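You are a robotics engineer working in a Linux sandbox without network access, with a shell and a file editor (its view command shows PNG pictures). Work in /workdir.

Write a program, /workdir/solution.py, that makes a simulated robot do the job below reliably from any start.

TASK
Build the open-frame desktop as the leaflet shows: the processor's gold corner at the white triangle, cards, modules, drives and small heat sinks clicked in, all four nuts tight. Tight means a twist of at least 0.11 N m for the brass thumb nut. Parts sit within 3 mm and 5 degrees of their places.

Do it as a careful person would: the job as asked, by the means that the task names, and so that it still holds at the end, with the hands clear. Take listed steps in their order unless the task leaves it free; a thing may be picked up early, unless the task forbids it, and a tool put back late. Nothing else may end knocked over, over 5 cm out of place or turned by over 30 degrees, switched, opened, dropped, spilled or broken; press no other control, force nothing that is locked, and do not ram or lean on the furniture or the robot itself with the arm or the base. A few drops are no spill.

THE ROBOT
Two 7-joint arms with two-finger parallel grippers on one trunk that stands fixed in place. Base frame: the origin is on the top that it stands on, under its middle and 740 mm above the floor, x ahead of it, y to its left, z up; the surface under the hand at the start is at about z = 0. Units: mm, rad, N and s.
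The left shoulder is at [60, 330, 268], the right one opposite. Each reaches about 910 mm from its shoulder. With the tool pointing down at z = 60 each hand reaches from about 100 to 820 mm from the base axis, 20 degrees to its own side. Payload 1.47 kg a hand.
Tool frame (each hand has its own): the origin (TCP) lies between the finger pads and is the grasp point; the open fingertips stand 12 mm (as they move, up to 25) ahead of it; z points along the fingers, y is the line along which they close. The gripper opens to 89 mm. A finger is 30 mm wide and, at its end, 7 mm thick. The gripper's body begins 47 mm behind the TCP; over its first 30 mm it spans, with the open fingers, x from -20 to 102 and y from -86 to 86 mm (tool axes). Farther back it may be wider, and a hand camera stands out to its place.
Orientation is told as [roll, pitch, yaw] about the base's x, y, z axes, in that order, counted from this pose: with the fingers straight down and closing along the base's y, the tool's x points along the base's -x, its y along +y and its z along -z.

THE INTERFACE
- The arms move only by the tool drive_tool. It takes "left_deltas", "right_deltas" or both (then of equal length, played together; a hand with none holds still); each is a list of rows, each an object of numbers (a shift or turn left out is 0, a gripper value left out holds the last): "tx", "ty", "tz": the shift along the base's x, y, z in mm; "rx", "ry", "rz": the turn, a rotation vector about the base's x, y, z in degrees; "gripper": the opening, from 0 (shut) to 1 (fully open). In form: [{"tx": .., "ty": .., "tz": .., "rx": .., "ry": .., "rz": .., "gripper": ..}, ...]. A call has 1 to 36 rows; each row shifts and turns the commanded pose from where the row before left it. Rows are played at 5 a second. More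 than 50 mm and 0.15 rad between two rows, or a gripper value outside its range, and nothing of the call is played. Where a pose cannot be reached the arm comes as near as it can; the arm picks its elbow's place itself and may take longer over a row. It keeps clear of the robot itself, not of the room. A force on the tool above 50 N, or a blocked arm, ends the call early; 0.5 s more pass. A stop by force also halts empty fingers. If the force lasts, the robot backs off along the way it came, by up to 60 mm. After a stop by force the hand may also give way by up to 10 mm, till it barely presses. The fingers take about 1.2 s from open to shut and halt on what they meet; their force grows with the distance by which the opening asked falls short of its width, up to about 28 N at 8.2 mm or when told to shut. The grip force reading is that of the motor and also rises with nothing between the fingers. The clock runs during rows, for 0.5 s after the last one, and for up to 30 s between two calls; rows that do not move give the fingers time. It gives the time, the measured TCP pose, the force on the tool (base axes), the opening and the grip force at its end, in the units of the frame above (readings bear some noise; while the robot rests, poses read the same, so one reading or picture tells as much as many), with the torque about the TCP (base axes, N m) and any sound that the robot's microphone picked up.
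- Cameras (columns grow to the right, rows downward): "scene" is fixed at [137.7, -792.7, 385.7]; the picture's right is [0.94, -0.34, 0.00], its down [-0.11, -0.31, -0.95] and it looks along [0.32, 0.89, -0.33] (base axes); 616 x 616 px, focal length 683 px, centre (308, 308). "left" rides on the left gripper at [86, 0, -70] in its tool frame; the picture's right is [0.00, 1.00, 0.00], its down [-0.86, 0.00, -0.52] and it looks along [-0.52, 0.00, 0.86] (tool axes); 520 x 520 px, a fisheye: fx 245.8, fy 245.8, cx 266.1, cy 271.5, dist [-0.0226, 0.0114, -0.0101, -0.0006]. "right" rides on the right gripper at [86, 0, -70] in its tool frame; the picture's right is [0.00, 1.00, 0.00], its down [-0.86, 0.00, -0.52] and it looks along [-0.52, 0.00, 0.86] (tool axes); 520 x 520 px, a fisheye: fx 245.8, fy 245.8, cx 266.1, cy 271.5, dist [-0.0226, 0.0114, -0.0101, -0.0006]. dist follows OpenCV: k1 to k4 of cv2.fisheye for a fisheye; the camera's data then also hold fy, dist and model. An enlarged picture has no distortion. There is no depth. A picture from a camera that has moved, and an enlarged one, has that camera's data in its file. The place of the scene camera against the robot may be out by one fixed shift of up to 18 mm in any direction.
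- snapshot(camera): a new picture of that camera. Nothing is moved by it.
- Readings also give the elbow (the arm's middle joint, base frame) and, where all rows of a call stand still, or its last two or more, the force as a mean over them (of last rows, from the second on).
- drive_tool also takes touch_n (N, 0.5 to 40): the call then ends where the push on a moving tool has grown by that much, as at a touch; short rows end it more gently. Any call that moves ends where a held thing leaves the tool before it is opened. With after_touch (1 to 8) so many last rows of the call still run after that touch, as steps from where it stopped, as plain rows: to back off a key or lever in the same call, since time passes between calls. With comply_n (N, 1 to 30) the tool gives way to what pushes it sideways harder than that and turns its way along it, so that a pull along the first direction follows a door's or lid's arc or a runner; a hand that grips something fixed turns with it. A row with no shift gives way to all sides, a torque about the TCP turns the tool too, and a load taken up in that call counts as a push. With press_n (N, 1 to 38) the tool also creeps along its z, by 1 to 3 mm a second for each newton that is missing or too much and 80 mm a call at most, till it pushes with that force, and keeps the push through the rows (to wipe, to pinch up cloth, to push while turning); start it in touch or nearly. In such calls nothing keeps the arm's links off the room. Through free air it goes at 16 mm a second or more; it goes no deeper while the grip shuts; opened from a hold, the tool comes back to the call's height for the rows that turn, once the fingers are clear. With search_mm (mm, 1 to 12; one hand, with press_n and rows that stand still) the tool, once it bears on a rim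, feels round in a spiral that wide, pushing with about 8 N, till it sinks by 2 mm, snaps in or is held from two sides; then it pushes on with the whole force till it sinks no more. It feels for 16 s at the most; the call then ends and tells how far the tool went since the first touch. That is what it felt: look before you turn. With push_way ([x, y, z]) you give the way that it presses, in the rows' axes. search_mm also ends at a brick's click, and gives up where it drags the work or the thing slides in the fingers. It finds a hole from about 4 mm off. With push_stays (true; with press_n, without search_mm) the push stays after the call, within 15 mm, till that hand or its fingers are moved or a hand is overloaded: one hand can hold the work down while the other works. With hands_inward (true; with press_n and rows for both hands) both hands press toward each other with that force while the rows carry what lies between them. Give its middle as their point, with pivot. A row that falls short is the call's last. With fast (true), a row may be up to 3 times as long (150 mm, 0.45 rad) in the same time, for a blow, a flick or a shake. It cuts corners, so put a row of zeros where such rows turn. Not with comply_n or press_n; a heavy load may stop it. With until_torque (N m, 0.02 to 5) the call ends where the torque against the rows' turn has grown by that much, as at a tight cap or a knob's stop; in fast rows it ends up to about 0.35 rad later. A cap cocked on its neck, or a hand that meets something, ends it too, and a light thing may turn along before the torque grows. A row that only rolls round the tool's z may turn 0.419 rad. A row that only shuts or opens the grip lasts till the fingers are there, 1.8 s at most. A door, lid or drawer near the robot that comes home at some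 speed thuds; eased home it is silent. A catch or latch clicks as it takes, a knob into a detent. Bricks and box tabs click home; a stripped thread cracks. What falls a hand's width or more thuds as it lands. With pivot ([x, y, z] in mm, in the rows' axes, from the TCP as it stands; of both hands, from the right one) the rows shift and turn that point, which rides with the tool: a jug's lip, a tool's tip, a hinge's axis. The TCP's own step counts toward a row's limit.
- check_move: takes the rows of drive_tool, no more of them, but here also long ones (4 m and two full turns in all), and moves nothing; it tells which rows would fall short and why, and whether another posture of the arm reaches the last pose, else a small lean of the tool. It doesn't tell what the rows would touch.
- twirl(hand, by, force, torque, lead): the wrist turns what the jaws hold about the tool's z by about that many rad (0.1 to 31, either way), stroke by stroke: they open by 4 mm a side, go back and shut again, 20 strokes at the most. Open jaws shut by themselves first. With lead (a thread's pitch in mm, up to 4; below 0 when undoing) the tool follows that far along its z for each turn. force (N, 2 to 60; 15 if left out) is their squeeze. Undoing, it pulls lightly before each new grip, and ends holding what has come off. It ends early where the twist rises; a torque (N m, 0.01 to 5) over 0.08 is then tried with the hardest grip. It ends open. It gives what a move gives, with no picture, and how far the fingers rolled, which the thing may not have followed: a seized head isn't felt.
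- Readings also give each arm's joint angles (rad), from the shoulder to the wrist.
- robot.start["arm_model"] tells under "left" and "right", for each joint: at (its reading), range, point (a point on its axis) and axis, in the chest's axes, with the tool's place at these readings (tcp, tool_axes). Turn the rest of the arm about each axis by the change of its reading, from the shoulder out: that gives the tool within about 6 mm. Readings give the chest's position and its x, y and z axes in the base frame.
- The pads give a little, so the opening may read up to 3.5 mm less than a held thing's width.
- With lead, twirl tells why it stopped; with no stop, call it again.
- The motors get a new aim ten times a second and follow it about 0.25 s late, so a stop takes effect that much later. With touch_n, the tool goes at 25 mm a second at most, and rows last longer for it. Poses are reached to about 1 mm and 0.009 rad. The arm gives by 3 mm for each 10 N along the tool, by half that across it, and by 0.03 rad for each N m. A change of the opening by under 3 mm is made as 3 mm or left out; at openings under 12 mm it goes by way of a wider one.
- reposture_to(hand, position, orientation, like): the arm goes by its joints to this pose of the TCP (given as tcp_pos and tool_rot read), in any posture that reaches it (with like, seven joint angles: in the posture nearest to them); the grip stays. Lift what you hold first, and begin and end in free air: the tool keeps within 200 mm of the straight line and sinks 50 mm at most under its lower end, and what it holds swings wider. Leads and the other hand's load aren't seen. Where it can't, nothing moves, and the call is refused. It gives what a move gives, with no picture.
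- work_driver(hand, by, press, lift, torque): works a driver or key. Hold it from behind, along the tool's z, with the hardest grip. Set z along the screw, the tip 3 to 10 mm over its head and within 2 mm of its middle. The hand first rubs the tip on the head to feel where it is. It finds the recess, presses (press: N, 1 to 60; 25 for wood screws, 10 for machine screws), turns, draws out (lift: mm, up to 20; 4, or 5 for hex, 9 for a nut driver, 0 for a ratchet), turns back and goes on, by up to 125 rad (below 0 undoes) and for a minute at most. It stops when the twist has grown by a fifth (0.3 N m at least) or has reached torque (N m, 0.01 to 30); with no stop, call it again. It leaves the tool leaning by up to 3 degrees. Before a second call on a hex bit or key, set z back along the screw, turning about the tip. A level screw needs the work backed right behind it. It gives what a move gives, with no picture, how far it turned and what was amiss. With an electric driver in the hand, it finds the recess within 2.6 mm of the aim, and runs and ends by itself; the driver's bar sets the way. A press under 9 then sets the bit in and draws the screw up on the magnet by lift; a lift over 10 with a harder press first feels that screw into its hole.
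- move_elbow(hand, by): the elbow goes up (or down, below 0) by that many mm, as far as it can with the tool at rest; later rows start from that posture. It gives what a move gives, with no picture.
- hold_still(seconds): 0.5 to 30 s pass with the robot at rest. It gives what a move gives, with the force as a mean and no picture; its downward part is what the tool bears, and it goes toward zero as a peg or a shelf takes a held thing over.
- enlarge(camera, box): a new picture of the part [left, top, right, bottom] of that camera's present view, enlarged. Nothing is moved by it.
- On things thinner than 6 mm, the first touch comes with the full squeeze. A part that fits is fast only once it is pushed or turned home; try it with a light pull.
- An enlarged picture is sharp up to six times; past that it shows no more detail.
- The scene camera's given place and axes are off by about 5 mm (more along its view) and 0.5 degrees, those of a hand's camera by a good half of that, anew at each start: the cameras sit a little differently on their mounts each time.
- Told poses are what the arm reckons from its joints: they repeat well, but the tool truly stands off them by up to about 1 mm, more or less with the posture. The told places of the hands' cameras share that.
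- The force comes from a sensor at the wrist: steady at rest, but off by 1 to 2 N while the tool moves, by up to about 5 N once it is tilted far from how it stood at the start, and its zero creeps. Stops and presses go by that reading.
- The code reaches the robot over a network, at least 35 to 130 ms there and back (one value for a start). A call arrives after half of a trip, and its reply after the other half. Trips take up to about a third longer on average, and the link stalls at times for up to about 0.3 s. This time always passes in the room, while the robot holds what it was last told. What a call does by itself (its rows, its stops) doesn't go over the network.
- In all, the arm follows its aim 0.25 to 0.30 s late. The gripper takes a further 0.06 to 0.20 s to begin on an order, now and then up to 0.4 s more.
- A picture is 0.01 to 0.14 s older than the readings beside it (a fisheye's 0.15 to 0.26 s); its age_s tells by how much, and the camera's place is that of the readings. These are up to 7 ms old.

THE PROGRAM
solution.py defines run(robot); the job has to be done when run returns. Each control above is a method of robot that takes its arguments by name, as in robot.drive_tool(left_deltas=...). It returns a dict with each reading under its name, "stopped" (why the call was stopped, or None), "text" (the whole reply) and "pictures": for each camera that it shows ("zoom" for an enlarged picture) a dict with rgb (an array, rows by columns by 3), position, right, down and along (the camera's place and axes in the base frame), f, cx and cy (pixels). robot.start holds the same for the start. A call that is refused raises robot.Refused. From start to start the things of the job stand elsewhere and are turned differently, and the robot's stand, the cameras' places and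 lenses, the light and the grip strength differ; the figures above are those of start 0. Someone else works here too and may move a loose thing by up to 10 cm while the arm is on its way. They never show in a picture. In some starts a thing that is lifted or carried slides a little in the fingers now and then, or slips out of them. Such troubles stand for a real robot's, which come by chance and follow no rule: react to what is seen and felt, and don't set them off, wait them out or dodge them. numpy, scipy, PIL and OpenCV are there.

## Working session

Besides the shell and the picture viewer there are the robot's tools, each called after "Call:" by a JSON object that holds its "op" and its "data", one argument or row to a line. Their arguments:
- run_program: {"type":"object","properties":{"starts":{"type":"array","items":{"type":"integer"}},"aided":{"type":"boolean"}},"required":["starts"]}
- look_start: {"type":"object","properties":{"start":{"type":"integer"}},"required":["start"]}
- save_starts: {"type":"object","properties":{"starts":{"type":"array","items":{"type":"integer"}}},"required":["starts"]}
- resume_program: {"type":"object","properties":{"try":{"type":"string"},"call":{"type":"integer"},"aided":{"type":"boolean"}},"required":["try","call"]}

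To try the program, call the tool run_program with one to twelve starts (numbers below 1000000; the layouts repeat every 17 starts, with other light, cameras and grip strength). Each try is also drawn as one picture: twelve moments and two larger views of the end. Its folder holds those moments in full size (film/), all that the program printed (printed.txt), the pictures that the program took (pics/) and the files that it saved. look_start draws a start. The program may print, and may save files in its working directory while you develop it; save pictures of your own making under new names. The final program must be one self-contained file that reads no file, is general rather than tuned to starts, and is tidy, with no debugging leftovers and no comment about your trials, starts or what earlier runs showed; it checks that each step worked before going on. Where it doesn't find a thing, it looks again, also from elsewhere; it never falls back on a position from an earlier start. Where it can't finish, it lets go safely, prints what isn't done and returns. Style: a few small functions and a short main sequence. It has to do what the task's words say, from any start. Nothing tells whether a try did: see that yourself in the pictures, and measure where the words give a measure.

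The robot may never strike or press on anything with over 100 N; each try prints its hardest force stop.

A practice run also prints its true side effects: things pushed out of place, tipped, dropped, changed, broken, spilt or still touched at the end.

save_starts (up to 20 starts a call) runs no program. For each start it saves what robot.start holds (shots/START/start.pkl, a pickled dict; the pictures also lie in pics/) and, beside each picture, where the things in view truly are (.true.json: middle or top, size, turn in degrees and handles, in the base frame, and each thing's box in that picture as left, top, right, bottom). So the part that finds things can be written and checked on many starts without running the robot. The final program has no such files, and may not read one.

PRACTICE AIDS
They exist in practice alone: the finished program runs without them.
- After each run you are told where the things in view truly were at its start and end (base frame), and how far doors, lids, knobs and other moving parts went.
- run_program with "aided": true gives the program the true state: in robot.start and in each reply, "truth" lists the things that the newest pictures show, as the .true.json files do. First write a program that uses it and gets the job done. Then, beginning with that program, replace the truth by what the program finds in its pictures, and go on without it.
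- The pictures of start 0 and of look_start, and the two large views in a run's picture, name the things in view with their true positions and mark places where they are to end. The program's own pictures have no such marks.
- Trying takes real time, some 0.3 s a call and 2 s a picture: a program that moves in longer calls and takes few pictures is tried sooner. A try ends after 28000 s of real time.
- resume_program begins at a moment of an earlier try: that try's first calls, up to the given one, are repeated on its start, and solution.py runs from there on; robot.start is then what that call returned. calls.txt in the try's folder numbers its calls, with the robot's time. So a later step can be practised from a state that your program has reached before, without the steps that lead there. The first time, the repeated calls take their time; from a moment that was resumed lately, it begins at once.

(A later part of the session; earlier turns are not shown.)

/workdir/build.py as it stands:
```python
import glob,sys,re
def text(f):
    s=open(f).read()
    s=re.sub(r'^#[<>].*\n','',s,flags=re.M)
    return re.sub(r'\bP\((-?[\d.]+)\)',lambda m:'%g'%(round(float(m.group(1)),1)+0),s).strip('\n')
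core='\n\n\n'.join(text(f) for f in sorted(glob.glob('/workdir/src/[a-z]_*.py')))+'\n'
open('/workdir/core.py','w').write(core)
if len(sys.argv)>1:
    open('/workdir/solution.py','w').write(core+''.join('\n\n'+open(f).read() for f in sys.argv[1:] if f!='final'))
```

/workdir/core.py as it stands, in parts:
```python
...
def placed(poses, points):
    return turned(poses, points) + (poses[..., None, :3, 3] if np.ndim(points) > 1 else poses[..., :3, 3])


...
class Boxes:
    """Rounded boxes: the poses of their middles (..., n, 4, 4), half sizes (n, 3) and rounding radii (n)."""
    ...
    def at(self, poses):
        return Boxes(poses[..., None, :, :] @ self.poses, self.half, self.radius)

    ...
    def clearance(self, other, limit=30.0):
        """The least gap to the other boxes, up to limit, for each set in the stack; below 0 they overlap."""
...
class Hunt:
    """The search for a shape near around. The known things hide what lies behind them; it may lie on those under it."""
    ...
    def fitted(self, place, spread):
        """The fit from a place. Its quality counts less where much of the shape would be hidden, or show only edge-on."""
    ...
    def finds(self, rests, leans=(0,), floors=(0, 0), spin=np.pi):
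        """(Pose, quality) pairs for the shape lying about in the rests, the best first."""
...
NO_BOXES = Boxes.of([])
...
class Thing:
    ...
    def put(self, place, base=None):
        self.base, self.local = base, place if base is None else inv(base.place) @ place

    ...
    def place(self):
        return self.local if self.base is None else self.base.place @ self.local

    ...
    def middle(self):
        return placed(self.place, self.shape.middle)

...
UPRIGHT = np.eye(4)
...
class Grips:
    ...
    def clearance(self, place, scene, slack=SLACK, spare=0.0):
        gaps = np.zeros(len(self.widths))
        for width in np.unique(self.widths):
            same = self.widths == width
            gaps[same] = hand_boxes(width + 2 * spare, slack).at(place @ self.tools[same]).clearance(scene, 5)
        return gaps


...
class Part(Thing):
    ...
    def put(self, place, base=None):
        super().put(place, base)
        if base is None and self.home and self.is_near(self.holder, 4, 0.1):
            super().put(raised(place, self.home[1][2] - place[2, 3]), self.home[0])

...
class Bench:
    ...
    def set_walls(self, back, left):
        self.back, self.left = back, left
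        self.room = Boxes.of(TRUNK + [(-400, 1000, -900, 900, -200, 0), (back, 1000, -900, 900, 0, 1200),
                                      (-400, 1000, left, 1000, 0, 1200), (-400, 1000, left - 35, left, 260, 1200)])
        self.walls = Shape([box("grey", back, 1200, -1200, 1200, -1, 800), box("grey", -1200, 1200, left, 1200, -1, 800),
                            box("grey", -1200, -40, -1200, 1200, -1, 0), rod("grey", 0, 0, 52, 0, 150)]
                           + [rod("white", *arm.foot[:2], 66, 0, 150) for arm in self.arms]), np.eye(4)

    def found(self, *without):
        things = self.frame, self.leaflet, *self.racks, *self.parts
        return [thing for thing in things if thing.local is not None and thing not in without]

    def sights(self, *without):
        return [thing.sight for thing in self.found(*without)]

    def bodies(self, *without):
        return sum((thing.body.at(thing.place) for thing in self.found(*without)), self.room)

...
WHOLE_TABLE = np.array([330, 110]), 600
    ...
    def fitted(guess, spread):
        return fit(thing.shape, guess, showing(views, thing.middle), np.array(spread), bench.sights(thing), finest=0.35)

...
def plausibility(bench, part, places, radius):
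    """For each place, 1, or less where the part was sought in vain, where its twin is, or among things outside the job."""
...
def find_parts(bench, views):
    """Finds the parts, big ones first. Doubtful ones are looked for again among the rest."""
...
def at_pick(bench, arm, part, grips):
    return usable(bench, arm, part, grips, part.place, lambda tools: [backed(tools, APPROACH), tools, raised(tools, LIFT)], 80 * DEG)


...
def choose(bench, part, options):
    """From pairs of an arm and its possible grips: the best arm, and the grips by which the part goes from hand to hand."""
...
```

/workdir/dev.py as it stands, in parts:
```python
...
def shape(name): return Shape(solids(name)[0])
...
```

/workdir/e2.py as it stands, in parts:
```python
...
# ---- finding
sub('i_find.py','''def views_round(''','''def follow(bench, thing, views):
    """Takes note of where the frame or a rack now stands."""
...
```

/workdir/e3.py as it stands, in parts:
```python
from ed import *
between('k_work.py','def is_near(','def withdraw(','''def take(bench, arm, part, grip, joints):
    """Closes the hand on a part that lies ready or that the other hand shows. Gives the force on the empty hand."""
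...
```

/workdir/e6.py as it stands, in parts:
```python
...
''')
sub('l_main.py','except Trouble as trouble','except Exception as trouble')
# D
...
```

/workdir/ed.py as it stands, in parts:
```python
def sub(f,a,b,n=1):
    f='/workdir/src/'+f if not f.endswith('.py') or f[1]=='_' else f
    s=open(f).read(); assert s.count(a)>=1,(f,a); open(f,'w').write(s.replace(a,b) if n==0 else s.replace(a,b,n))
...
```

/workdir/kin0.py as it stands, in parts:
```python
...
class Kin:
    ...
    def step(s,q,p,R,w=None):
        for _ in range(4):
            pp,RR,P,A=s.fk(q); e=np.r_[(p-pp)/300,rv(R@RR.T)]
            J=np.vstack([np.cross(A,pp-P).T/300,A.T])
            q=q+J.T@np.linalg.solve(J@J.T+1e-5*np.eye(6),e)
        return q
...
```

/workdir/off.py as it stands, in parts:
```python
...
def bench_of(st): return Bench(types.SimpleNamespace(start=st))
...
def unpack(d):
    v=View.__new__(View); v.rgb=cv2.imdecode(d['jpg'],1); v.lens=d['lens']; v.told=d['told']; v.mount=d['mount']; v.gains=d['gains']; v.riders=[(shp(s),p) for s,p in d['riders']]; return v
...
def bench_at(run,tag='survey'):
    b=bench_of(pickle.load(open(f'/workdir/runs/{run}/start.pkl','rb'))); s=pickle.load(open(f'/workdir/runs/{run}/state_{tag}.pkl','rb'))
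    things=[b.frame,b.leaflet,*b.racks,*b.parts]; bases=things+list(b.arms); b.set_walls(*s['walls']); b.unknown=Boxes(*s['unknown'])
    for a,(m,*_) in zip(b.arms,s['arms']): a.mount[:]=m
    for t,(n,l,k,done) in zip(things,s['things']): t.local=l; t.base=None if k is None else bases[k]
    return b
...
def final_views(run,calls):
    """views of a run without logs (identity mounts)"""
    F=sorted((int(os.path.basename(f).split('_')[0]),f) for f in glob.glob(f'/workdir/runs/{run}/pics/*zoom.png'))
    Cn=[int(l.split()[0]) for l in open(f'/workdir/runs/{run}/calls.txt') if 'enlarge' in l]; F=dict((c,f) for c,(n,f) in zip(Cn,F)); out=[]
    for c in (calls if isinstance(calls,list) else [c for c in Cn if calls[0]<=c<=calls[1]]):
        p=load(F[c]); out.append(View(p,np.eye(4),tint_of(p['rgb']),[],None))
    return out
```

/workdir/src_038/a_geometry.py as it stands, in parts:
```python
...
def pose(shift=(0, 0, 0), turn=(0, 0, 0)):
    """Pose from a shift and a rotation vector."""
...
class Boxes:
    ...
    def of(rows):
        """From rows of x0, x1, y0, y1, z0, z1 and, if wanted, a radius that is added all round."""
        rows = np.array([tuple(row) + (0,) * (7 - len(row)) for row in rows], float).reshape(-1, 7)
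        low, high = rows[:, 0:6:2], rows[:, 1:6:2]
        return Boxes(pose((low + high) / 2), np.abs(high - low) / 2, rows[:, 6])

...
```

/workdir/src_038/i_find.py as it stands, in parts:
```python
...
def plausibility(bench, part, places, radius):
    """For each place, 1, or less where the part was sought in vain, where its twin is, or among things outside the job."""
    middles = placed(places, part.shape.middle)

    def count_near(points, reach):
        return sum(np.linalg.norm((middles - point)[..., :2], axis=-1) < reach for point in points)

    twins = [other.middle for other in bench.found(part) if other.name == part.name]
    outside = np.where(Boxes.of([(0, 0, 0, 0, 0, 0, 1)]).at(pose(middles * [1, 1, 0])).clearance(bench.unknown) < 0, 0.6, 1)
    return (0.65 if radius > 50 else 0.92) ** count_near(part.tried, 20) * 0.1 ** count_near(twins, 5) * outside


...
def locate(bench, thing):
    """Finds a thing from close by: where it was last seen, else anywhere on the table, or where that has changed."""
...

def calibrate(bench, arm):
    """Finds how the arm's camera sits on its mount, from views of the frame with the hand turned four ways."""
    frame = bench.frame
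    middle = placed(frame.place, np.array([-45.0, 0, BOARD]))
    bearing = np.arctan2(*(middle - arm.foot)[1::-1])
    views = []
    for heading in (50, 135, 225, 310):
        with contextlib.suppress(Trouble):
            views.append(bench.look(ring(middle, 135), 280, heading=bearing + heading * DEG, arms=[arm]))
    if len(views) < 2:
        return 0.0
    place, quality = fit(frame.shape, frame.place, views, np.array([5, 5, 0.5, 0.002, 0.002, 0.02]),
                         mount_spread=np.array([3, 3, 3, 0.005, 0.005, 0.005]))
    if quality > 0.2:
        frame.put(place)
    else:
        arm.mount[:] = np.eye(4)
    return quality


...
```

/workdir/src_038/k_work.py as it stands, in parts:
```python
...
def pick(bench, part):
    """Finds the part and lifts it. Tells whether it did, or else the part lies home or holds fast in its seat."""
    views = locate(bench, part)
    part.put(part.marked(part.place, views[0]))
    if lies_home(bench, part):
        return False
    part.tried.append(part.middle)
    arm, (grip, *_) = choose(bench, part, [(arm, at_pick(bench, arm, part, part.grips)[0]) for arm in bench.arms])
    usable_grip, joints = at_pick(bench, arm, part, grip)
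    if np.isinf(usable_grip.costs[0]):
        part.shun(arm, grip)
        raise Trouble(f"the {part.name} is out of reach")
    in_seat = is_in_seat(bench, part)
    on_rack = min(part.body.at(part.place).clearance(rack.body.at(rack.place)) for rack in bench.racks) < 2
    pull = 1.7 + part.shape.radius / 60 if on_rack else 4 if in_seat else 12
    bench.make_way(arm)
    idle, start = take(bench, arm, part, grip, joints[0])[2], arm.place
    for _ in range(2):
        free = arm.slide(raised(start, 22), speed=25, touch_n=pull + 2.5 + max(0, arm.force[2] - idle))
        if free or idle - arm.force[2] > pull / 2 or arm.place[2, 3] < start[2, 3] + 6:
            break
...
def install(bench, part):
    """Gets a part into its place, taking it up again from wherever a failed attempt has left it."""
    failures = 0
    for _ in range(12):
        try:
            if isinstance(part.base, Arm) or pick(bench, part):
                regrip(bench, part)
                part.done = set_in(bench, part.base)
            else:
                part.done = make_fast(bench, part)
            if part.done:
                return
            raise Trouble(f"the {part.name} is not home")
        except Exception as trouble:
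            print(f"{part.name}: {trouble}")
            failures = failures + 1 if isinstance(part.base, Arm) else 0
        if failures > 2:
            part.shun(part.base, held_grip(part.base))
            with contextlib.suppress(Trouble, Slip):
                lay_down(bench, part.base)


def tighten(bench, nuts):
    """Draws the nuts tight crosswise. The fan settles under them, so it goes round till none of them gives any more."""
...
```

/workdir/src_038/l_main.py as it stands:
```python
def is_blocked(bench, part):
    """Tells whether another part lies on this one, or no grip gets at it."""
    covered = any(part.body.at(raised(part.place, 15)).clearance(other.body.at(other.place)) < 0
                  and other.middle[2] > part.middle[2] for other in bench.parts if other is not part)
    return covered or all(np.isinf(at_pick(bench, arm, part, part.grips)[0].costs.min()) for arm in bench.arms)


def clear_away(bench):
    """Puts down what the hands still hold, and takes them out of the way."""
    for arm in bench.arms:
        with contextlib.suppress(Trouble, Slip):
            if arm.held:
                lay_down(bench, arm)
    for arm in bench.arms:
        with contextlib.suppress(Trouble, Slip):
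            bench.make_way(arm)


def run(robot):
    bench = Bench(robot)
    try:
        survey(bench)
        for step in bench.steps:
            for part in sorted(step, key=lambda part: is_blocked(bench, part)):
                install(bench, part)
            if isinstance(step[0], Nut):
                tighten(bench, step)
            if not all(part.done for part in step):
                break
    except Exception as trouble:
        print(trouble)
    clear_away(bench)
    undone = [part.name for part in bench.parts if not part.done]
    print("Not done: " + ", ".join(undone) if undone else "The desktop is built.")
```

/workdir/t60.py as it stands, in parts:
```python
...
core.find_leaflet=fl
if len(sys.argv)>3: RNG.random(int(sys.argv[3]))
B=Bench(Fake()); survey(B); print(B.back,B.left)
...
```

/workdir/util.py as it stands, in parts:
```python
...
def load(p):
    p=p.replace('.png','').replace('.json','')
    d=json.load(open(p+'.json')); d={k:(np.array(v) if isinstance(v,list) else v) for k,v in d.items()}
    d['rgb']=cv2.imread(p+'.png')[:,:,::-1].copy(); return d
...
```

View /workdir/v/a.png

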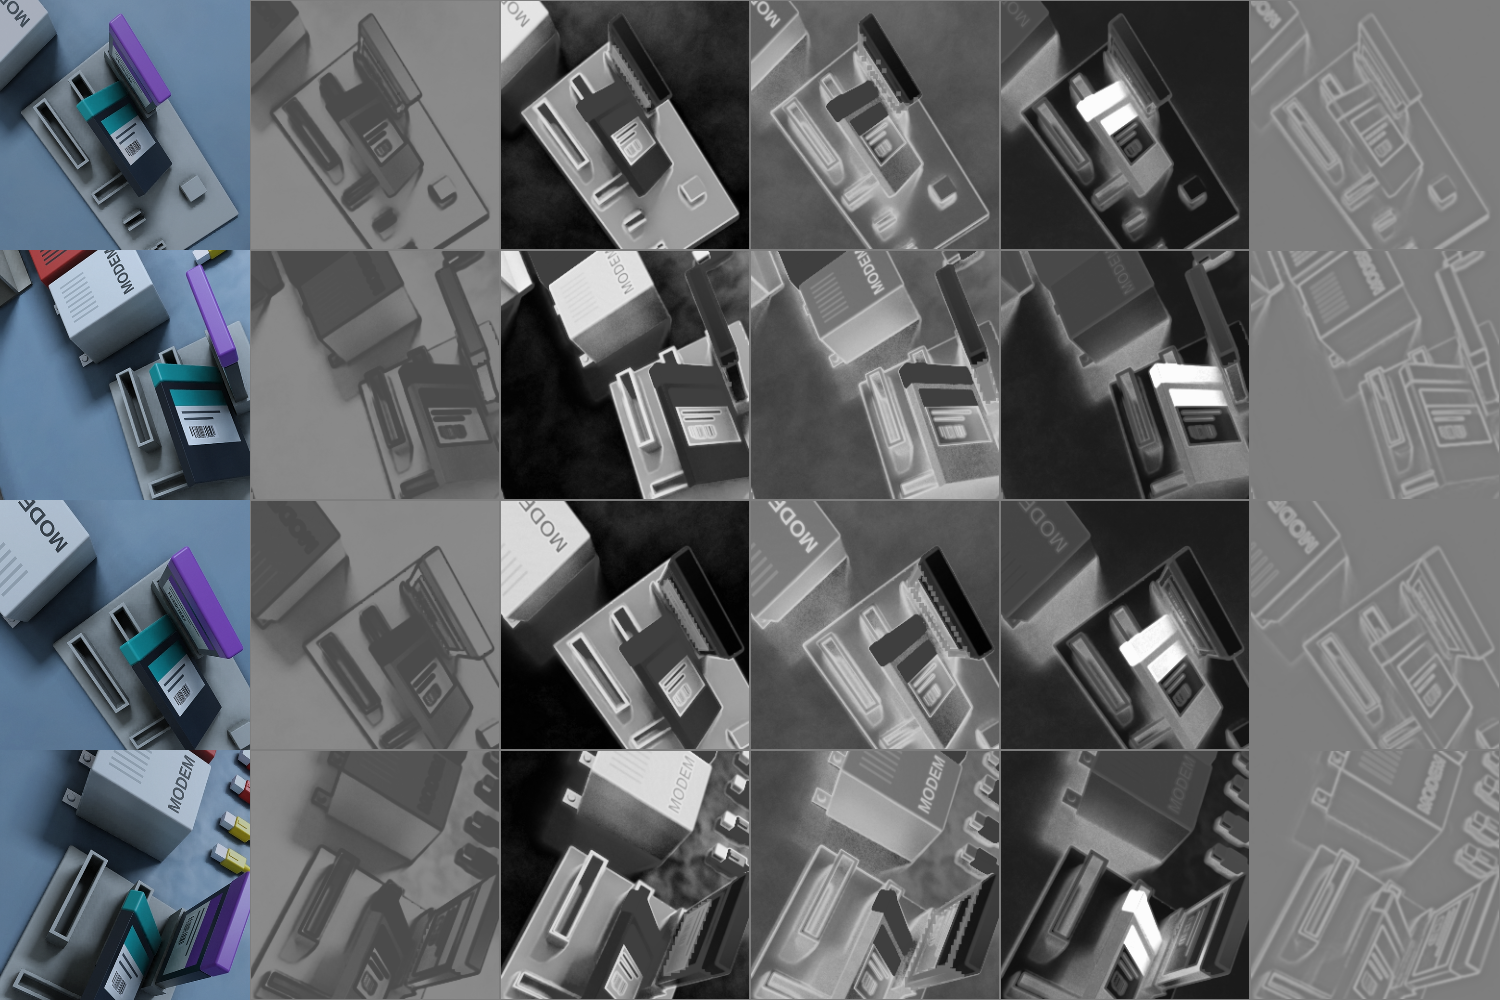

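```bash
cd /workdir; diff -r src src_038 && echo same; cat > t64.py <<'E'
from off import *
import sys,time,core
# qualities with which the survey accepts parts, on stored sweeps
for run in sys.argv[1:]:
    b=bench_of(pickle.load(open(f'runs/{run}/start.pkl','rb'))); s=pickle.load(open(f'runs/{run}/state_survey.pkl','rb'))
    b.set_walls(*s['walls']); b.unknown=Boxes(*s['unknown'])
    for a,(m,*_) in zip(b.arms,s['arms']): a.mount[:]=m
    for t,(n,l,k,d) in zip([b.frame,b.leaflet,*b.racks],s['things']): t.local=l
    V=[unpack(d) for d in pickle.load(open(f'runs/{run}/views.pkl','rb'))]
    Q={}; sp,ss=core.search_part,core.search_strayed
    def wrap(f):
        def g(bench,part,*a): o=f(bench,part,*a); Q.setdefault(part,[]).append(round(float(o[1]),2)); return o
        return g
    core.search_part,core.search_strayed=wrap(sp),wrap(ss)
    t=time.time(); find_parts(b,V); core.search_part,core.search_strayed=sp,ss
    print(run,round(time.time()-t),[(p.name,q,p.middle.round().tolist()) for p,q in Q.items() if len(q)>2],flush=True)
E
export OMP_NUM_THREADS=1 OPENBLAS_NUM_THREADS=1; (timeout 400 python3 t64.py 039_start117 033_start108 033_start110 > o1.txt 2>&1 & timeout 400 python3 t64.py 032_start100 033_start104 033_start109 > o2.txt 2>&1; wait); cat o1.txt o2.txt
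```

```text
same
039_start117 93 []
033_start108 129 [('power module', [0.28, 0.28, 0.28, 0.28, 0.28], [513.0, -228.0, 29.0])]
033_start110 96 [('power module', [0.29, 0.29, 0.29, 0.29, 0.29], [563.0, -124.0, 29.0])]
032_start100 100 [('graphics card', [0.24, 0.25, 0.25, 0.26, 0.25], [344.0, 460.0, 44.0]), ('power module', [0.3, 0.3, 0.3, 0.3], [547.0, -226.0, 29.0])]
033_start104 86 []
033_start109 127 [('chipset heat sink', [0.32, 0.32, 0.32], [123.0, -261.0, 7.0])]
```

```bash
cd /workdir; cat > t65.py <<'E'
from off import *
import sys,time,core
run='038_start117'
b=bench_at('039_start117'); s=pickle.load(open('runs/039_start117/state_survey.pkl','rb'))
V=final_views(run,(33,92))
for k,v in enumerate(V): v.mount=s['arms'][0 if k<9 or k>=17 else 1][0]
part=b.parts[14]; print(part.middle.round(),part.place[2,:3].round(2))
solid=b.bodies(part,*b.parts)
def credit(places): return np.clip(1.8 + part.body.at(places).clearance(solid, 0) / 5, 0.2, 1) * plausibility(b, part, places, 600)
h=Hunt(part.shape,V,*WHOLE_TABLE,b.sights(part,*b.racks)+[b.walls],[r.sight for r in b.racks],credit=credit)
P,q=h.fitted(part.place,[2,2,1,.03,.03,.04]); print('truth q',q,placed(P,part.shape.middle).round(),P[2,:3].round(2),credit(P))
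lean=float(sys.argv[1]); out=[]
for k in range(10):
    P,q=h.finds([UPRIGHT],[lean],(0,9),np.pi)[0]; out.append((round(float(q),2),placed(P,part.shape.middle).round().astype(int).tolist()))
print(lean,out)
E
export OMP_NUM_THREADS=1 OPENBLAS_NUM_THREADS=1; (timeout 200 python3 t65.py 0.15 > o1.txt 2>&1 & timeout 200 python3 t65.py 0.45 > o2.txt 2>&1; wait); cat o1.txt o2.txt
```

```text
[398. 507.  39.] [-0.13 -0.12  0.98]
truth q 0.4781085002390343 [398. 507.  39.] [-0.13 -0.11  0.99] 1.0
0.15 [(0.48, [398, 507, 39]), (0.48, [398, 507, 39]), (0.08, [343, 473, 43]), (0.48, [398, 507, 39]), (0.07, [459, -452, 35]), (0.48, [398, 507, 39]), (0.1, [498, 102, 37]), (0.07, [492, 454, 44]), (0.48, [398, 507, 40]), (0.48, [398, 506, 40])]
[398. 507.  39.] [-0.13 -0.12  0.98]
truth q 0.4781085002390343 [398. 507.  39.] [-0.13 -0.11  0.99] 1.0
0.45 [(0.48, [398, 507, 39]), (0.48, [398, 507, 39]), (0.07, [343, 473, 43]), (0.48, [398, 507, 39]), (0.06, [355, -440, 45]), (0.48, [398, 507, 40]), (0.48, [398, 507, 39]), (0.48, [398, 507, 40]), (0.05, [360, -415, 34]), (0.32, [400, 492, 37])]
```

```bash
cd /workdir; python3 - <<'E'
from ed import *
sub('i_find.py','''    """For each place, 1, or less where the part was sought in vain, where its twin is, or among things outside the job."""''',
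'''    """For each place, 1, or less where the part was sought in vain, where its twin is, or where it is not to be expected."""''')
sub('i_find.py','''    outside = np.where(Boxes.of([(0, 0, 0, 0, 0, 0, 1)]).at(pose(middles * [1, 1, 0])).clearance(bench.unknown) < 0, 0.6, 1)
    return (0.65 if radius > 50 else 0.92) ** count_near(part.tried, 20) * 0.1 ** count_near(twins, 5) * outside''',
'''    unlikely = bench.unknown + (NO_BOXES if part.strayed else bench.frame.body.at(bench.frame.place))
    expected = np.where(Boxes.of([(0, 0, 0, 0, 0, 15, 1)]).at(pose(middles * [1, 1, 0])).clearance(unlikely) < 0, 0.6, 1)
    return (0.65 if radius > 50 else 0.92) ** count_near(part.tried, 20) * 0.1 ** count_near(twins, 5) * expected''')
sub('i_find.py','''def calibrate(bench, arm):''','''def check_neighbours(bench, part):
    """Looks again at the loose parts that seem to lie next to this one, or next to its seat."""
    spots = np.array([part.middle, placed(bench.frame.place @ part.seat, part.shape.middle)])
    for other in bench.found(part, bench.frame, bench.leaflet, *bench.racks):
        if other.base is None and not other.done and np.linalg.norm(spots - other.middle, axis=1).min() < 100 + other.shape.radius:
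            with contextlib.suppress(Trouble):
                locate(bench, other)


def calibrate(bench, arm):''')
sub('k_work.py','''    arm, (grip, *_) = choose(bench, part, [(arm, at_pick(bench, arm, part, part.grips)[0]) for arm in bench.arms])
''','''    try:
        arm, (grip, *_) = choose(bench, part, [(arm, at_pick(bench, arm, part, part.grips)[0]) for arm in bench.arms])
    except Trouble:
        check_neighbours(bench, part)
        raise
''')
sub('k_work.py','''    for _ in range(12):
        try:
            if isinstance(part.base, Arm) or pick(bench, part):''','''    for attempts_left in reversed(range(7)):
        try:
            if isinstance(part.base, Arm) or pick(bench, part):''')
sub('k_work.py','''        if failures > 2:
''','''        if failures > min(2, attempts_left):
''')
sub('l_main.py','''def clear_away(bench):''','''def build(bench, step):
    """Installs the parts of one step. One that fails is tried again once the others are out of its way."""
    for part in 2 * sorted(step, key=lambda part: is_blocked(bench, part)):
        if not part.done:
            install(bench, part)
    if isinstance(step[0], Nut):
        tighten(bench, step)
    return all(part.done for part in step)


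def clear_away(bench):''')
sub('l_main.py','''            for part in sorted(step, key=lambda part: is_blocked(bench, part)):
                install(bench, part)
            if isinstance(step[0], Nut):
                tighten(bench, step)
            if not all(part.done for part in step):
                break
''','''            if not build(bench, step):
                break
''')
E
python3 build.py final; grep -n "FRAME_BODY" -A3 src/f_models.py | head; grep -n "^class Boxes" -A50 src/a_geometry.py; diff -r src src_038
```

```text
24:FRAME_BODY = bounds(FRAME) + Boxes.of([(x, x, y, y, BOARD, 78, 2.5) for x, y in SOCKET + STUDS]
25-                                      + [(-110, -90, -60, 95, BOARD, BOARD + 8), (-40, 40, -60, -30, BOARD, BOARD + 8)])
26-#>
27-#<LEAFLET
105:class Boxes:
106-    """Rounded boxes: the poses of their middles (..., n, 4, 4), half sizes (n, 3) and rounding radii (n)."""
107-    poses: np.ndarray
108-    half: np.ndarray
109-    radius: np.ndarray
110-
111-    @staticmethod
112-    def of(rows):
113-        """From rows of x0, x1, y0, y1, z0, z1 and, if wanted, a radius that is added all round."""
114-        rows = np.array([tuple(row) + (0,) * (7 - len(row)) for row in rows], float).reshape(-1, 7)
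115-        low, high = rows[:, 0:6:2], rows[:, 1:6:2]
116-        return Boxes(pose((low + high) / 2), np.abs(high - low) / 2, rows[:, 6])
117-
118-    def at(self, poses):
119-        return Boxes(poses[..., None, :, :] @ self.poses, self.half, self.radius)
120-
121-    def __add__(self, other):
122-        stack = np.broadcast_shapes(self.poses.shape[:-3], other.poses.shape[:-3])
123-        poses = [np.broadcast_to(b.poses, stack + b.poses.shape[-3:]) for b in (self, other)]
124-        return Boxes(np.concatenate(poses, -3), np.vstack([self.half, other.half]), np.r_[self.radius, other.radius])
125-
126-    def __getitem__(self, which):
127-        return Boxes(self.poses[..., which, :, :], self.half[which], self.radius[which])
128-
129-    def extent(self):
130-        return np.einsum("...nij,nj->...ni", np.abs(self.poses[..., :3, :3]), self.half) + self.radius[:, None]
131-
132-    def clearance(self, other, limit=30.0):
133-        """The least gap to the other boxes, up to limit, for each set in the stack; below 0 they overlap."""
134-        stack = np.broadcast_shapes(self.poses.shape[:-3], other.poses.shape[:-3])
135-        count = int(np.prod(stack))
136-        a, b, a_extent, b_extent = (np.broadcast_to(v, stack + v.shape[-n:]).reshape((count,) + v.shape[-n:]) for v, n in
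137-                                    ((self.poses, 3), (other.poses, 3), (self.extent() + limit, 2), (other.extent(), 2)))
138-        (a_low, a_high), (b_low, b_high) = ((p[..., :3, 3] - e, p[..., :3, 3] + e) for p, e in ((a, a_extent), (b, b_extent)))
139-        gaps = np.full(count, float(limit))
140-        for first in range(0, count if len(self.half) else 0, 200):
141-            some = slice(first, first + 200)
142-            s, j = np.nonzero(((b_low[some] < a_high[some].max(1)[:, None]) & (b_high[some] > a_low[some].min(1)[:, None])).all(2))
143-            s += first
144-            pairs, i = np.nonzero(((b_low[s, j, None] < a_high[s]) & (b_high[s, j, None] > a_low[s])).all(2))
145-            s, j = s[pairs], j[pairs]
146-            np.minimum.at(gaps, s, box_gap(a[s, i], self.half[i], b[s, j], other.half[j]) - self.radius[i] - other.radius[j])
147-        return gaps.reshape(stack)
148-
149-
150-def box_gap(a, a_half, b, b_half):
151-    """The widest gap between paired boxes along their separating axes."""
152-    b_axes = np.swapaxes(b[:, :3, :3], 1, 2) @ a[:, :3, :3]
153-    offset = np.einsum("ni,nij->nj", b[:, :3, 3] - a[:, :3, 3], a[:, :3, :3])
154-    a_axes = np.broadcast_to(np.eye(3), b_axes.shape)
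155-    near_b = offset
diff -r src/i_find.py src_038/i_find.py
97c97
<     """For each place, 1, or less where the part was sought in vain, where its twin is, or where it is not to be expected."""
---
>     """For each place, 1, or less where the part was sought in vain, where its twin is, or among things outside the job."""
104,106c104,105
<     unlikely = bench.unknown + (NO_BOXES if part.strayed else bench.frame.body.at(bench.frame.place))
<     expected = np.where(Boxes.of([(0, 0, 0, 0, 0, 15, 1)]).at(pose(middles * [1, 1, 0])).clearance(unlikely) < 0, 0.6, 1)
<     return (0.65 if radius > 50 else 0.92) ** count_near(part.tried, 20) * 0.1 ** count_near(twins, 5) * expected
---
>     outside = np.where(Boxes.of([(0, 0, 0, 0, 0, 0, 1)]).at(pose(middles * [1, 1, 0])).clearance(bench.unknown) < 0, 0.6, 1)
>     return (0.65 if radius > 50 else 0.92) ** count_near(part.tried, 20) * 0.1 ** count_near(twins, 5) * outside
185,193d183
< 
< 
< def check_neighbours(bench, part):
<     """Looks again at the loose parts that seem to lie next to this one, or next to its seat."""
<     spots = np.array([part.middle, placed(bench.frame.place @ part.seat, part.shape.middle)])
<     for other in bench.found(part, bench.frame, bench.leaflet, *bench.racks):
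<         if other.base is None and not other.done and np.linalg.norm(spots - other.middle, axis=1).min() < 100 + other.shape.radius:
<             with contextlib.suppress(Trouble):
<                 locate(bench, other)
diff -r src/k_work.py src_038/k_work.py
117,121c117
<     try:
<         arm, (grip, *_) = choose(bench, part, [(arm, at_pick(bench, arm, part, part.grips)[0]) for arm in bench.arms])
<     except Trouble:
<         check_neighbours(bench, part)
<         raise
---
>     arm, (grip, *_) = choose(bench, part, [(arm, at_pick(bench, arm, part, part.grips)[0]) for arm in bench.arms])
393c389
<     for attempts_left in reversed(range(7)):
---
>     for _ in range(12):
406c402
<         if failures > min(2, attempts_left):
---
>         if failures > 2:
diff -r src/l_main.py src_038/l_main.py
8,17d7
< def build(bench, step):
<     """Installs the parts of one step. One that fails is tried again once the others are out of its way."""
<     for part in 2 * sorted(step, key=lambda part: is_blocked(bench, part)):
<         if not part.done:
<             install(bench, part)
<     if isinstance(step[0], Nut):
<         tighten(bench, step)
<     return all(part.done for part in step)
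< 
< 
34c24,28
<             if not build(bench, step):
---
>             for part in sorted(step, key=lambda part: is_blocked(bench, part)):
>                 install(bench, part)
>             if isinstance(step[0], Nut):
>                 tighten(bench, step)
>             if not all(part.done for part in step):
```

```bash
cd /workdir; cat > t66.py <<'E'
from off import *
import core
B=bench_at('039_start117','11'); part=B.parts[11]; card=B.parts[14]; true=card.place
for p in B.parts[:11]: p.done=True
card.put(pose(np.array([297,244,37.]))@pose(turn=np.pi/2*Y)@pose(-card.shape.middle))
calls=[]
def fake_locate(bench,thing):
    calls.append(thing.name)
    if thing is card: card.put(true)
    return [None]
core.locate=fake_locate
class Reached(BaseException): pass
def stop(arm): raise Reached()
B.make_way=stop
try: build(B,B.steps[6])
except Reached: print('reached the pick',calls)
T=np.array([B.frame.place@part.seat,true,pose(np.array([200,-100,0.]))]); print(plausibility(B,card,T,600),plausibility(B,card,T[0],600)); card.strayed=True; print(plausibility(B,card,T,600))
E
sed -i 's/^if len(sys.argv)>3/sp=core.search_part\ndef spp(b,p,*a):\n    o=sp(b,p,*a)\n    if "network" in p.name: print("NET",round(float(o[1]),2),placed(o[0],p.shape.middle).round(),flush=True)\n    return o\ncore.search_part=spp\nimport atexit; atexit.register(lambda:pickle.dump(([devlog.pack(v) for v in B.first_views],[(t.local) for t in [B.frame,B.leaflet,*B.racks]]),open("\/tmp\/rep.pkl","wb")))\nimport devlog\nif len(sys.argv)>3/' t60.py
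export OMP_NUM_THREADS=1 OPENBLAS_NUM_THREADS=1; (timeout 400 python3 t60.py 038_start117 039_start117 > o1.txt 2>&1 & timeout 200 python3 t66.py > o2.txt 2>&1; wait); grep -i "NET\|graph\|Error\|line" o1.txt; cat o2.txt
```

```text
35 l 1 | 39 l 1 | 42 l 1 | 46 l 1 | 49 l 1 | 52 l 0 | 55 l 1 | 58 l 1 | 61 l 1 | 65 r 2 | 68 r 2 | 71 r 1 | 75 r 1 | 78 r 1 | 81 r 1 | 84 r 3 | 87 r 50 | 91 l 14 | 95 l 138 | NET 0.08 [ 138. -323.   43.]
NET 0.06 [ 355. -405.   32.]
NET 0.3 [400. 504.  39.]
NET 0.08 [ 149. -303.   11.]
NET 0.23 [398. 507.  40.]
network card [400. 504.  39.] [-0.21 -0.03  0.98]
graphics card [464. 460.  11.] [ 1.   -0.01 -0.04]
coin cell: no grip gets the coin cell into its place
reached the pick ['coin cell', 'network card', 'coin cell']
[0.6 1.  1. ] 0.6
[1. 1. 1.]
```

```bash
cd /workdir; python3 build.py final; cmp core.py solution.py && echo final; grep -n "open(\|pickle\|devlog\|/workdir" solution.py; cp -r src src_040
```

```text
final
```

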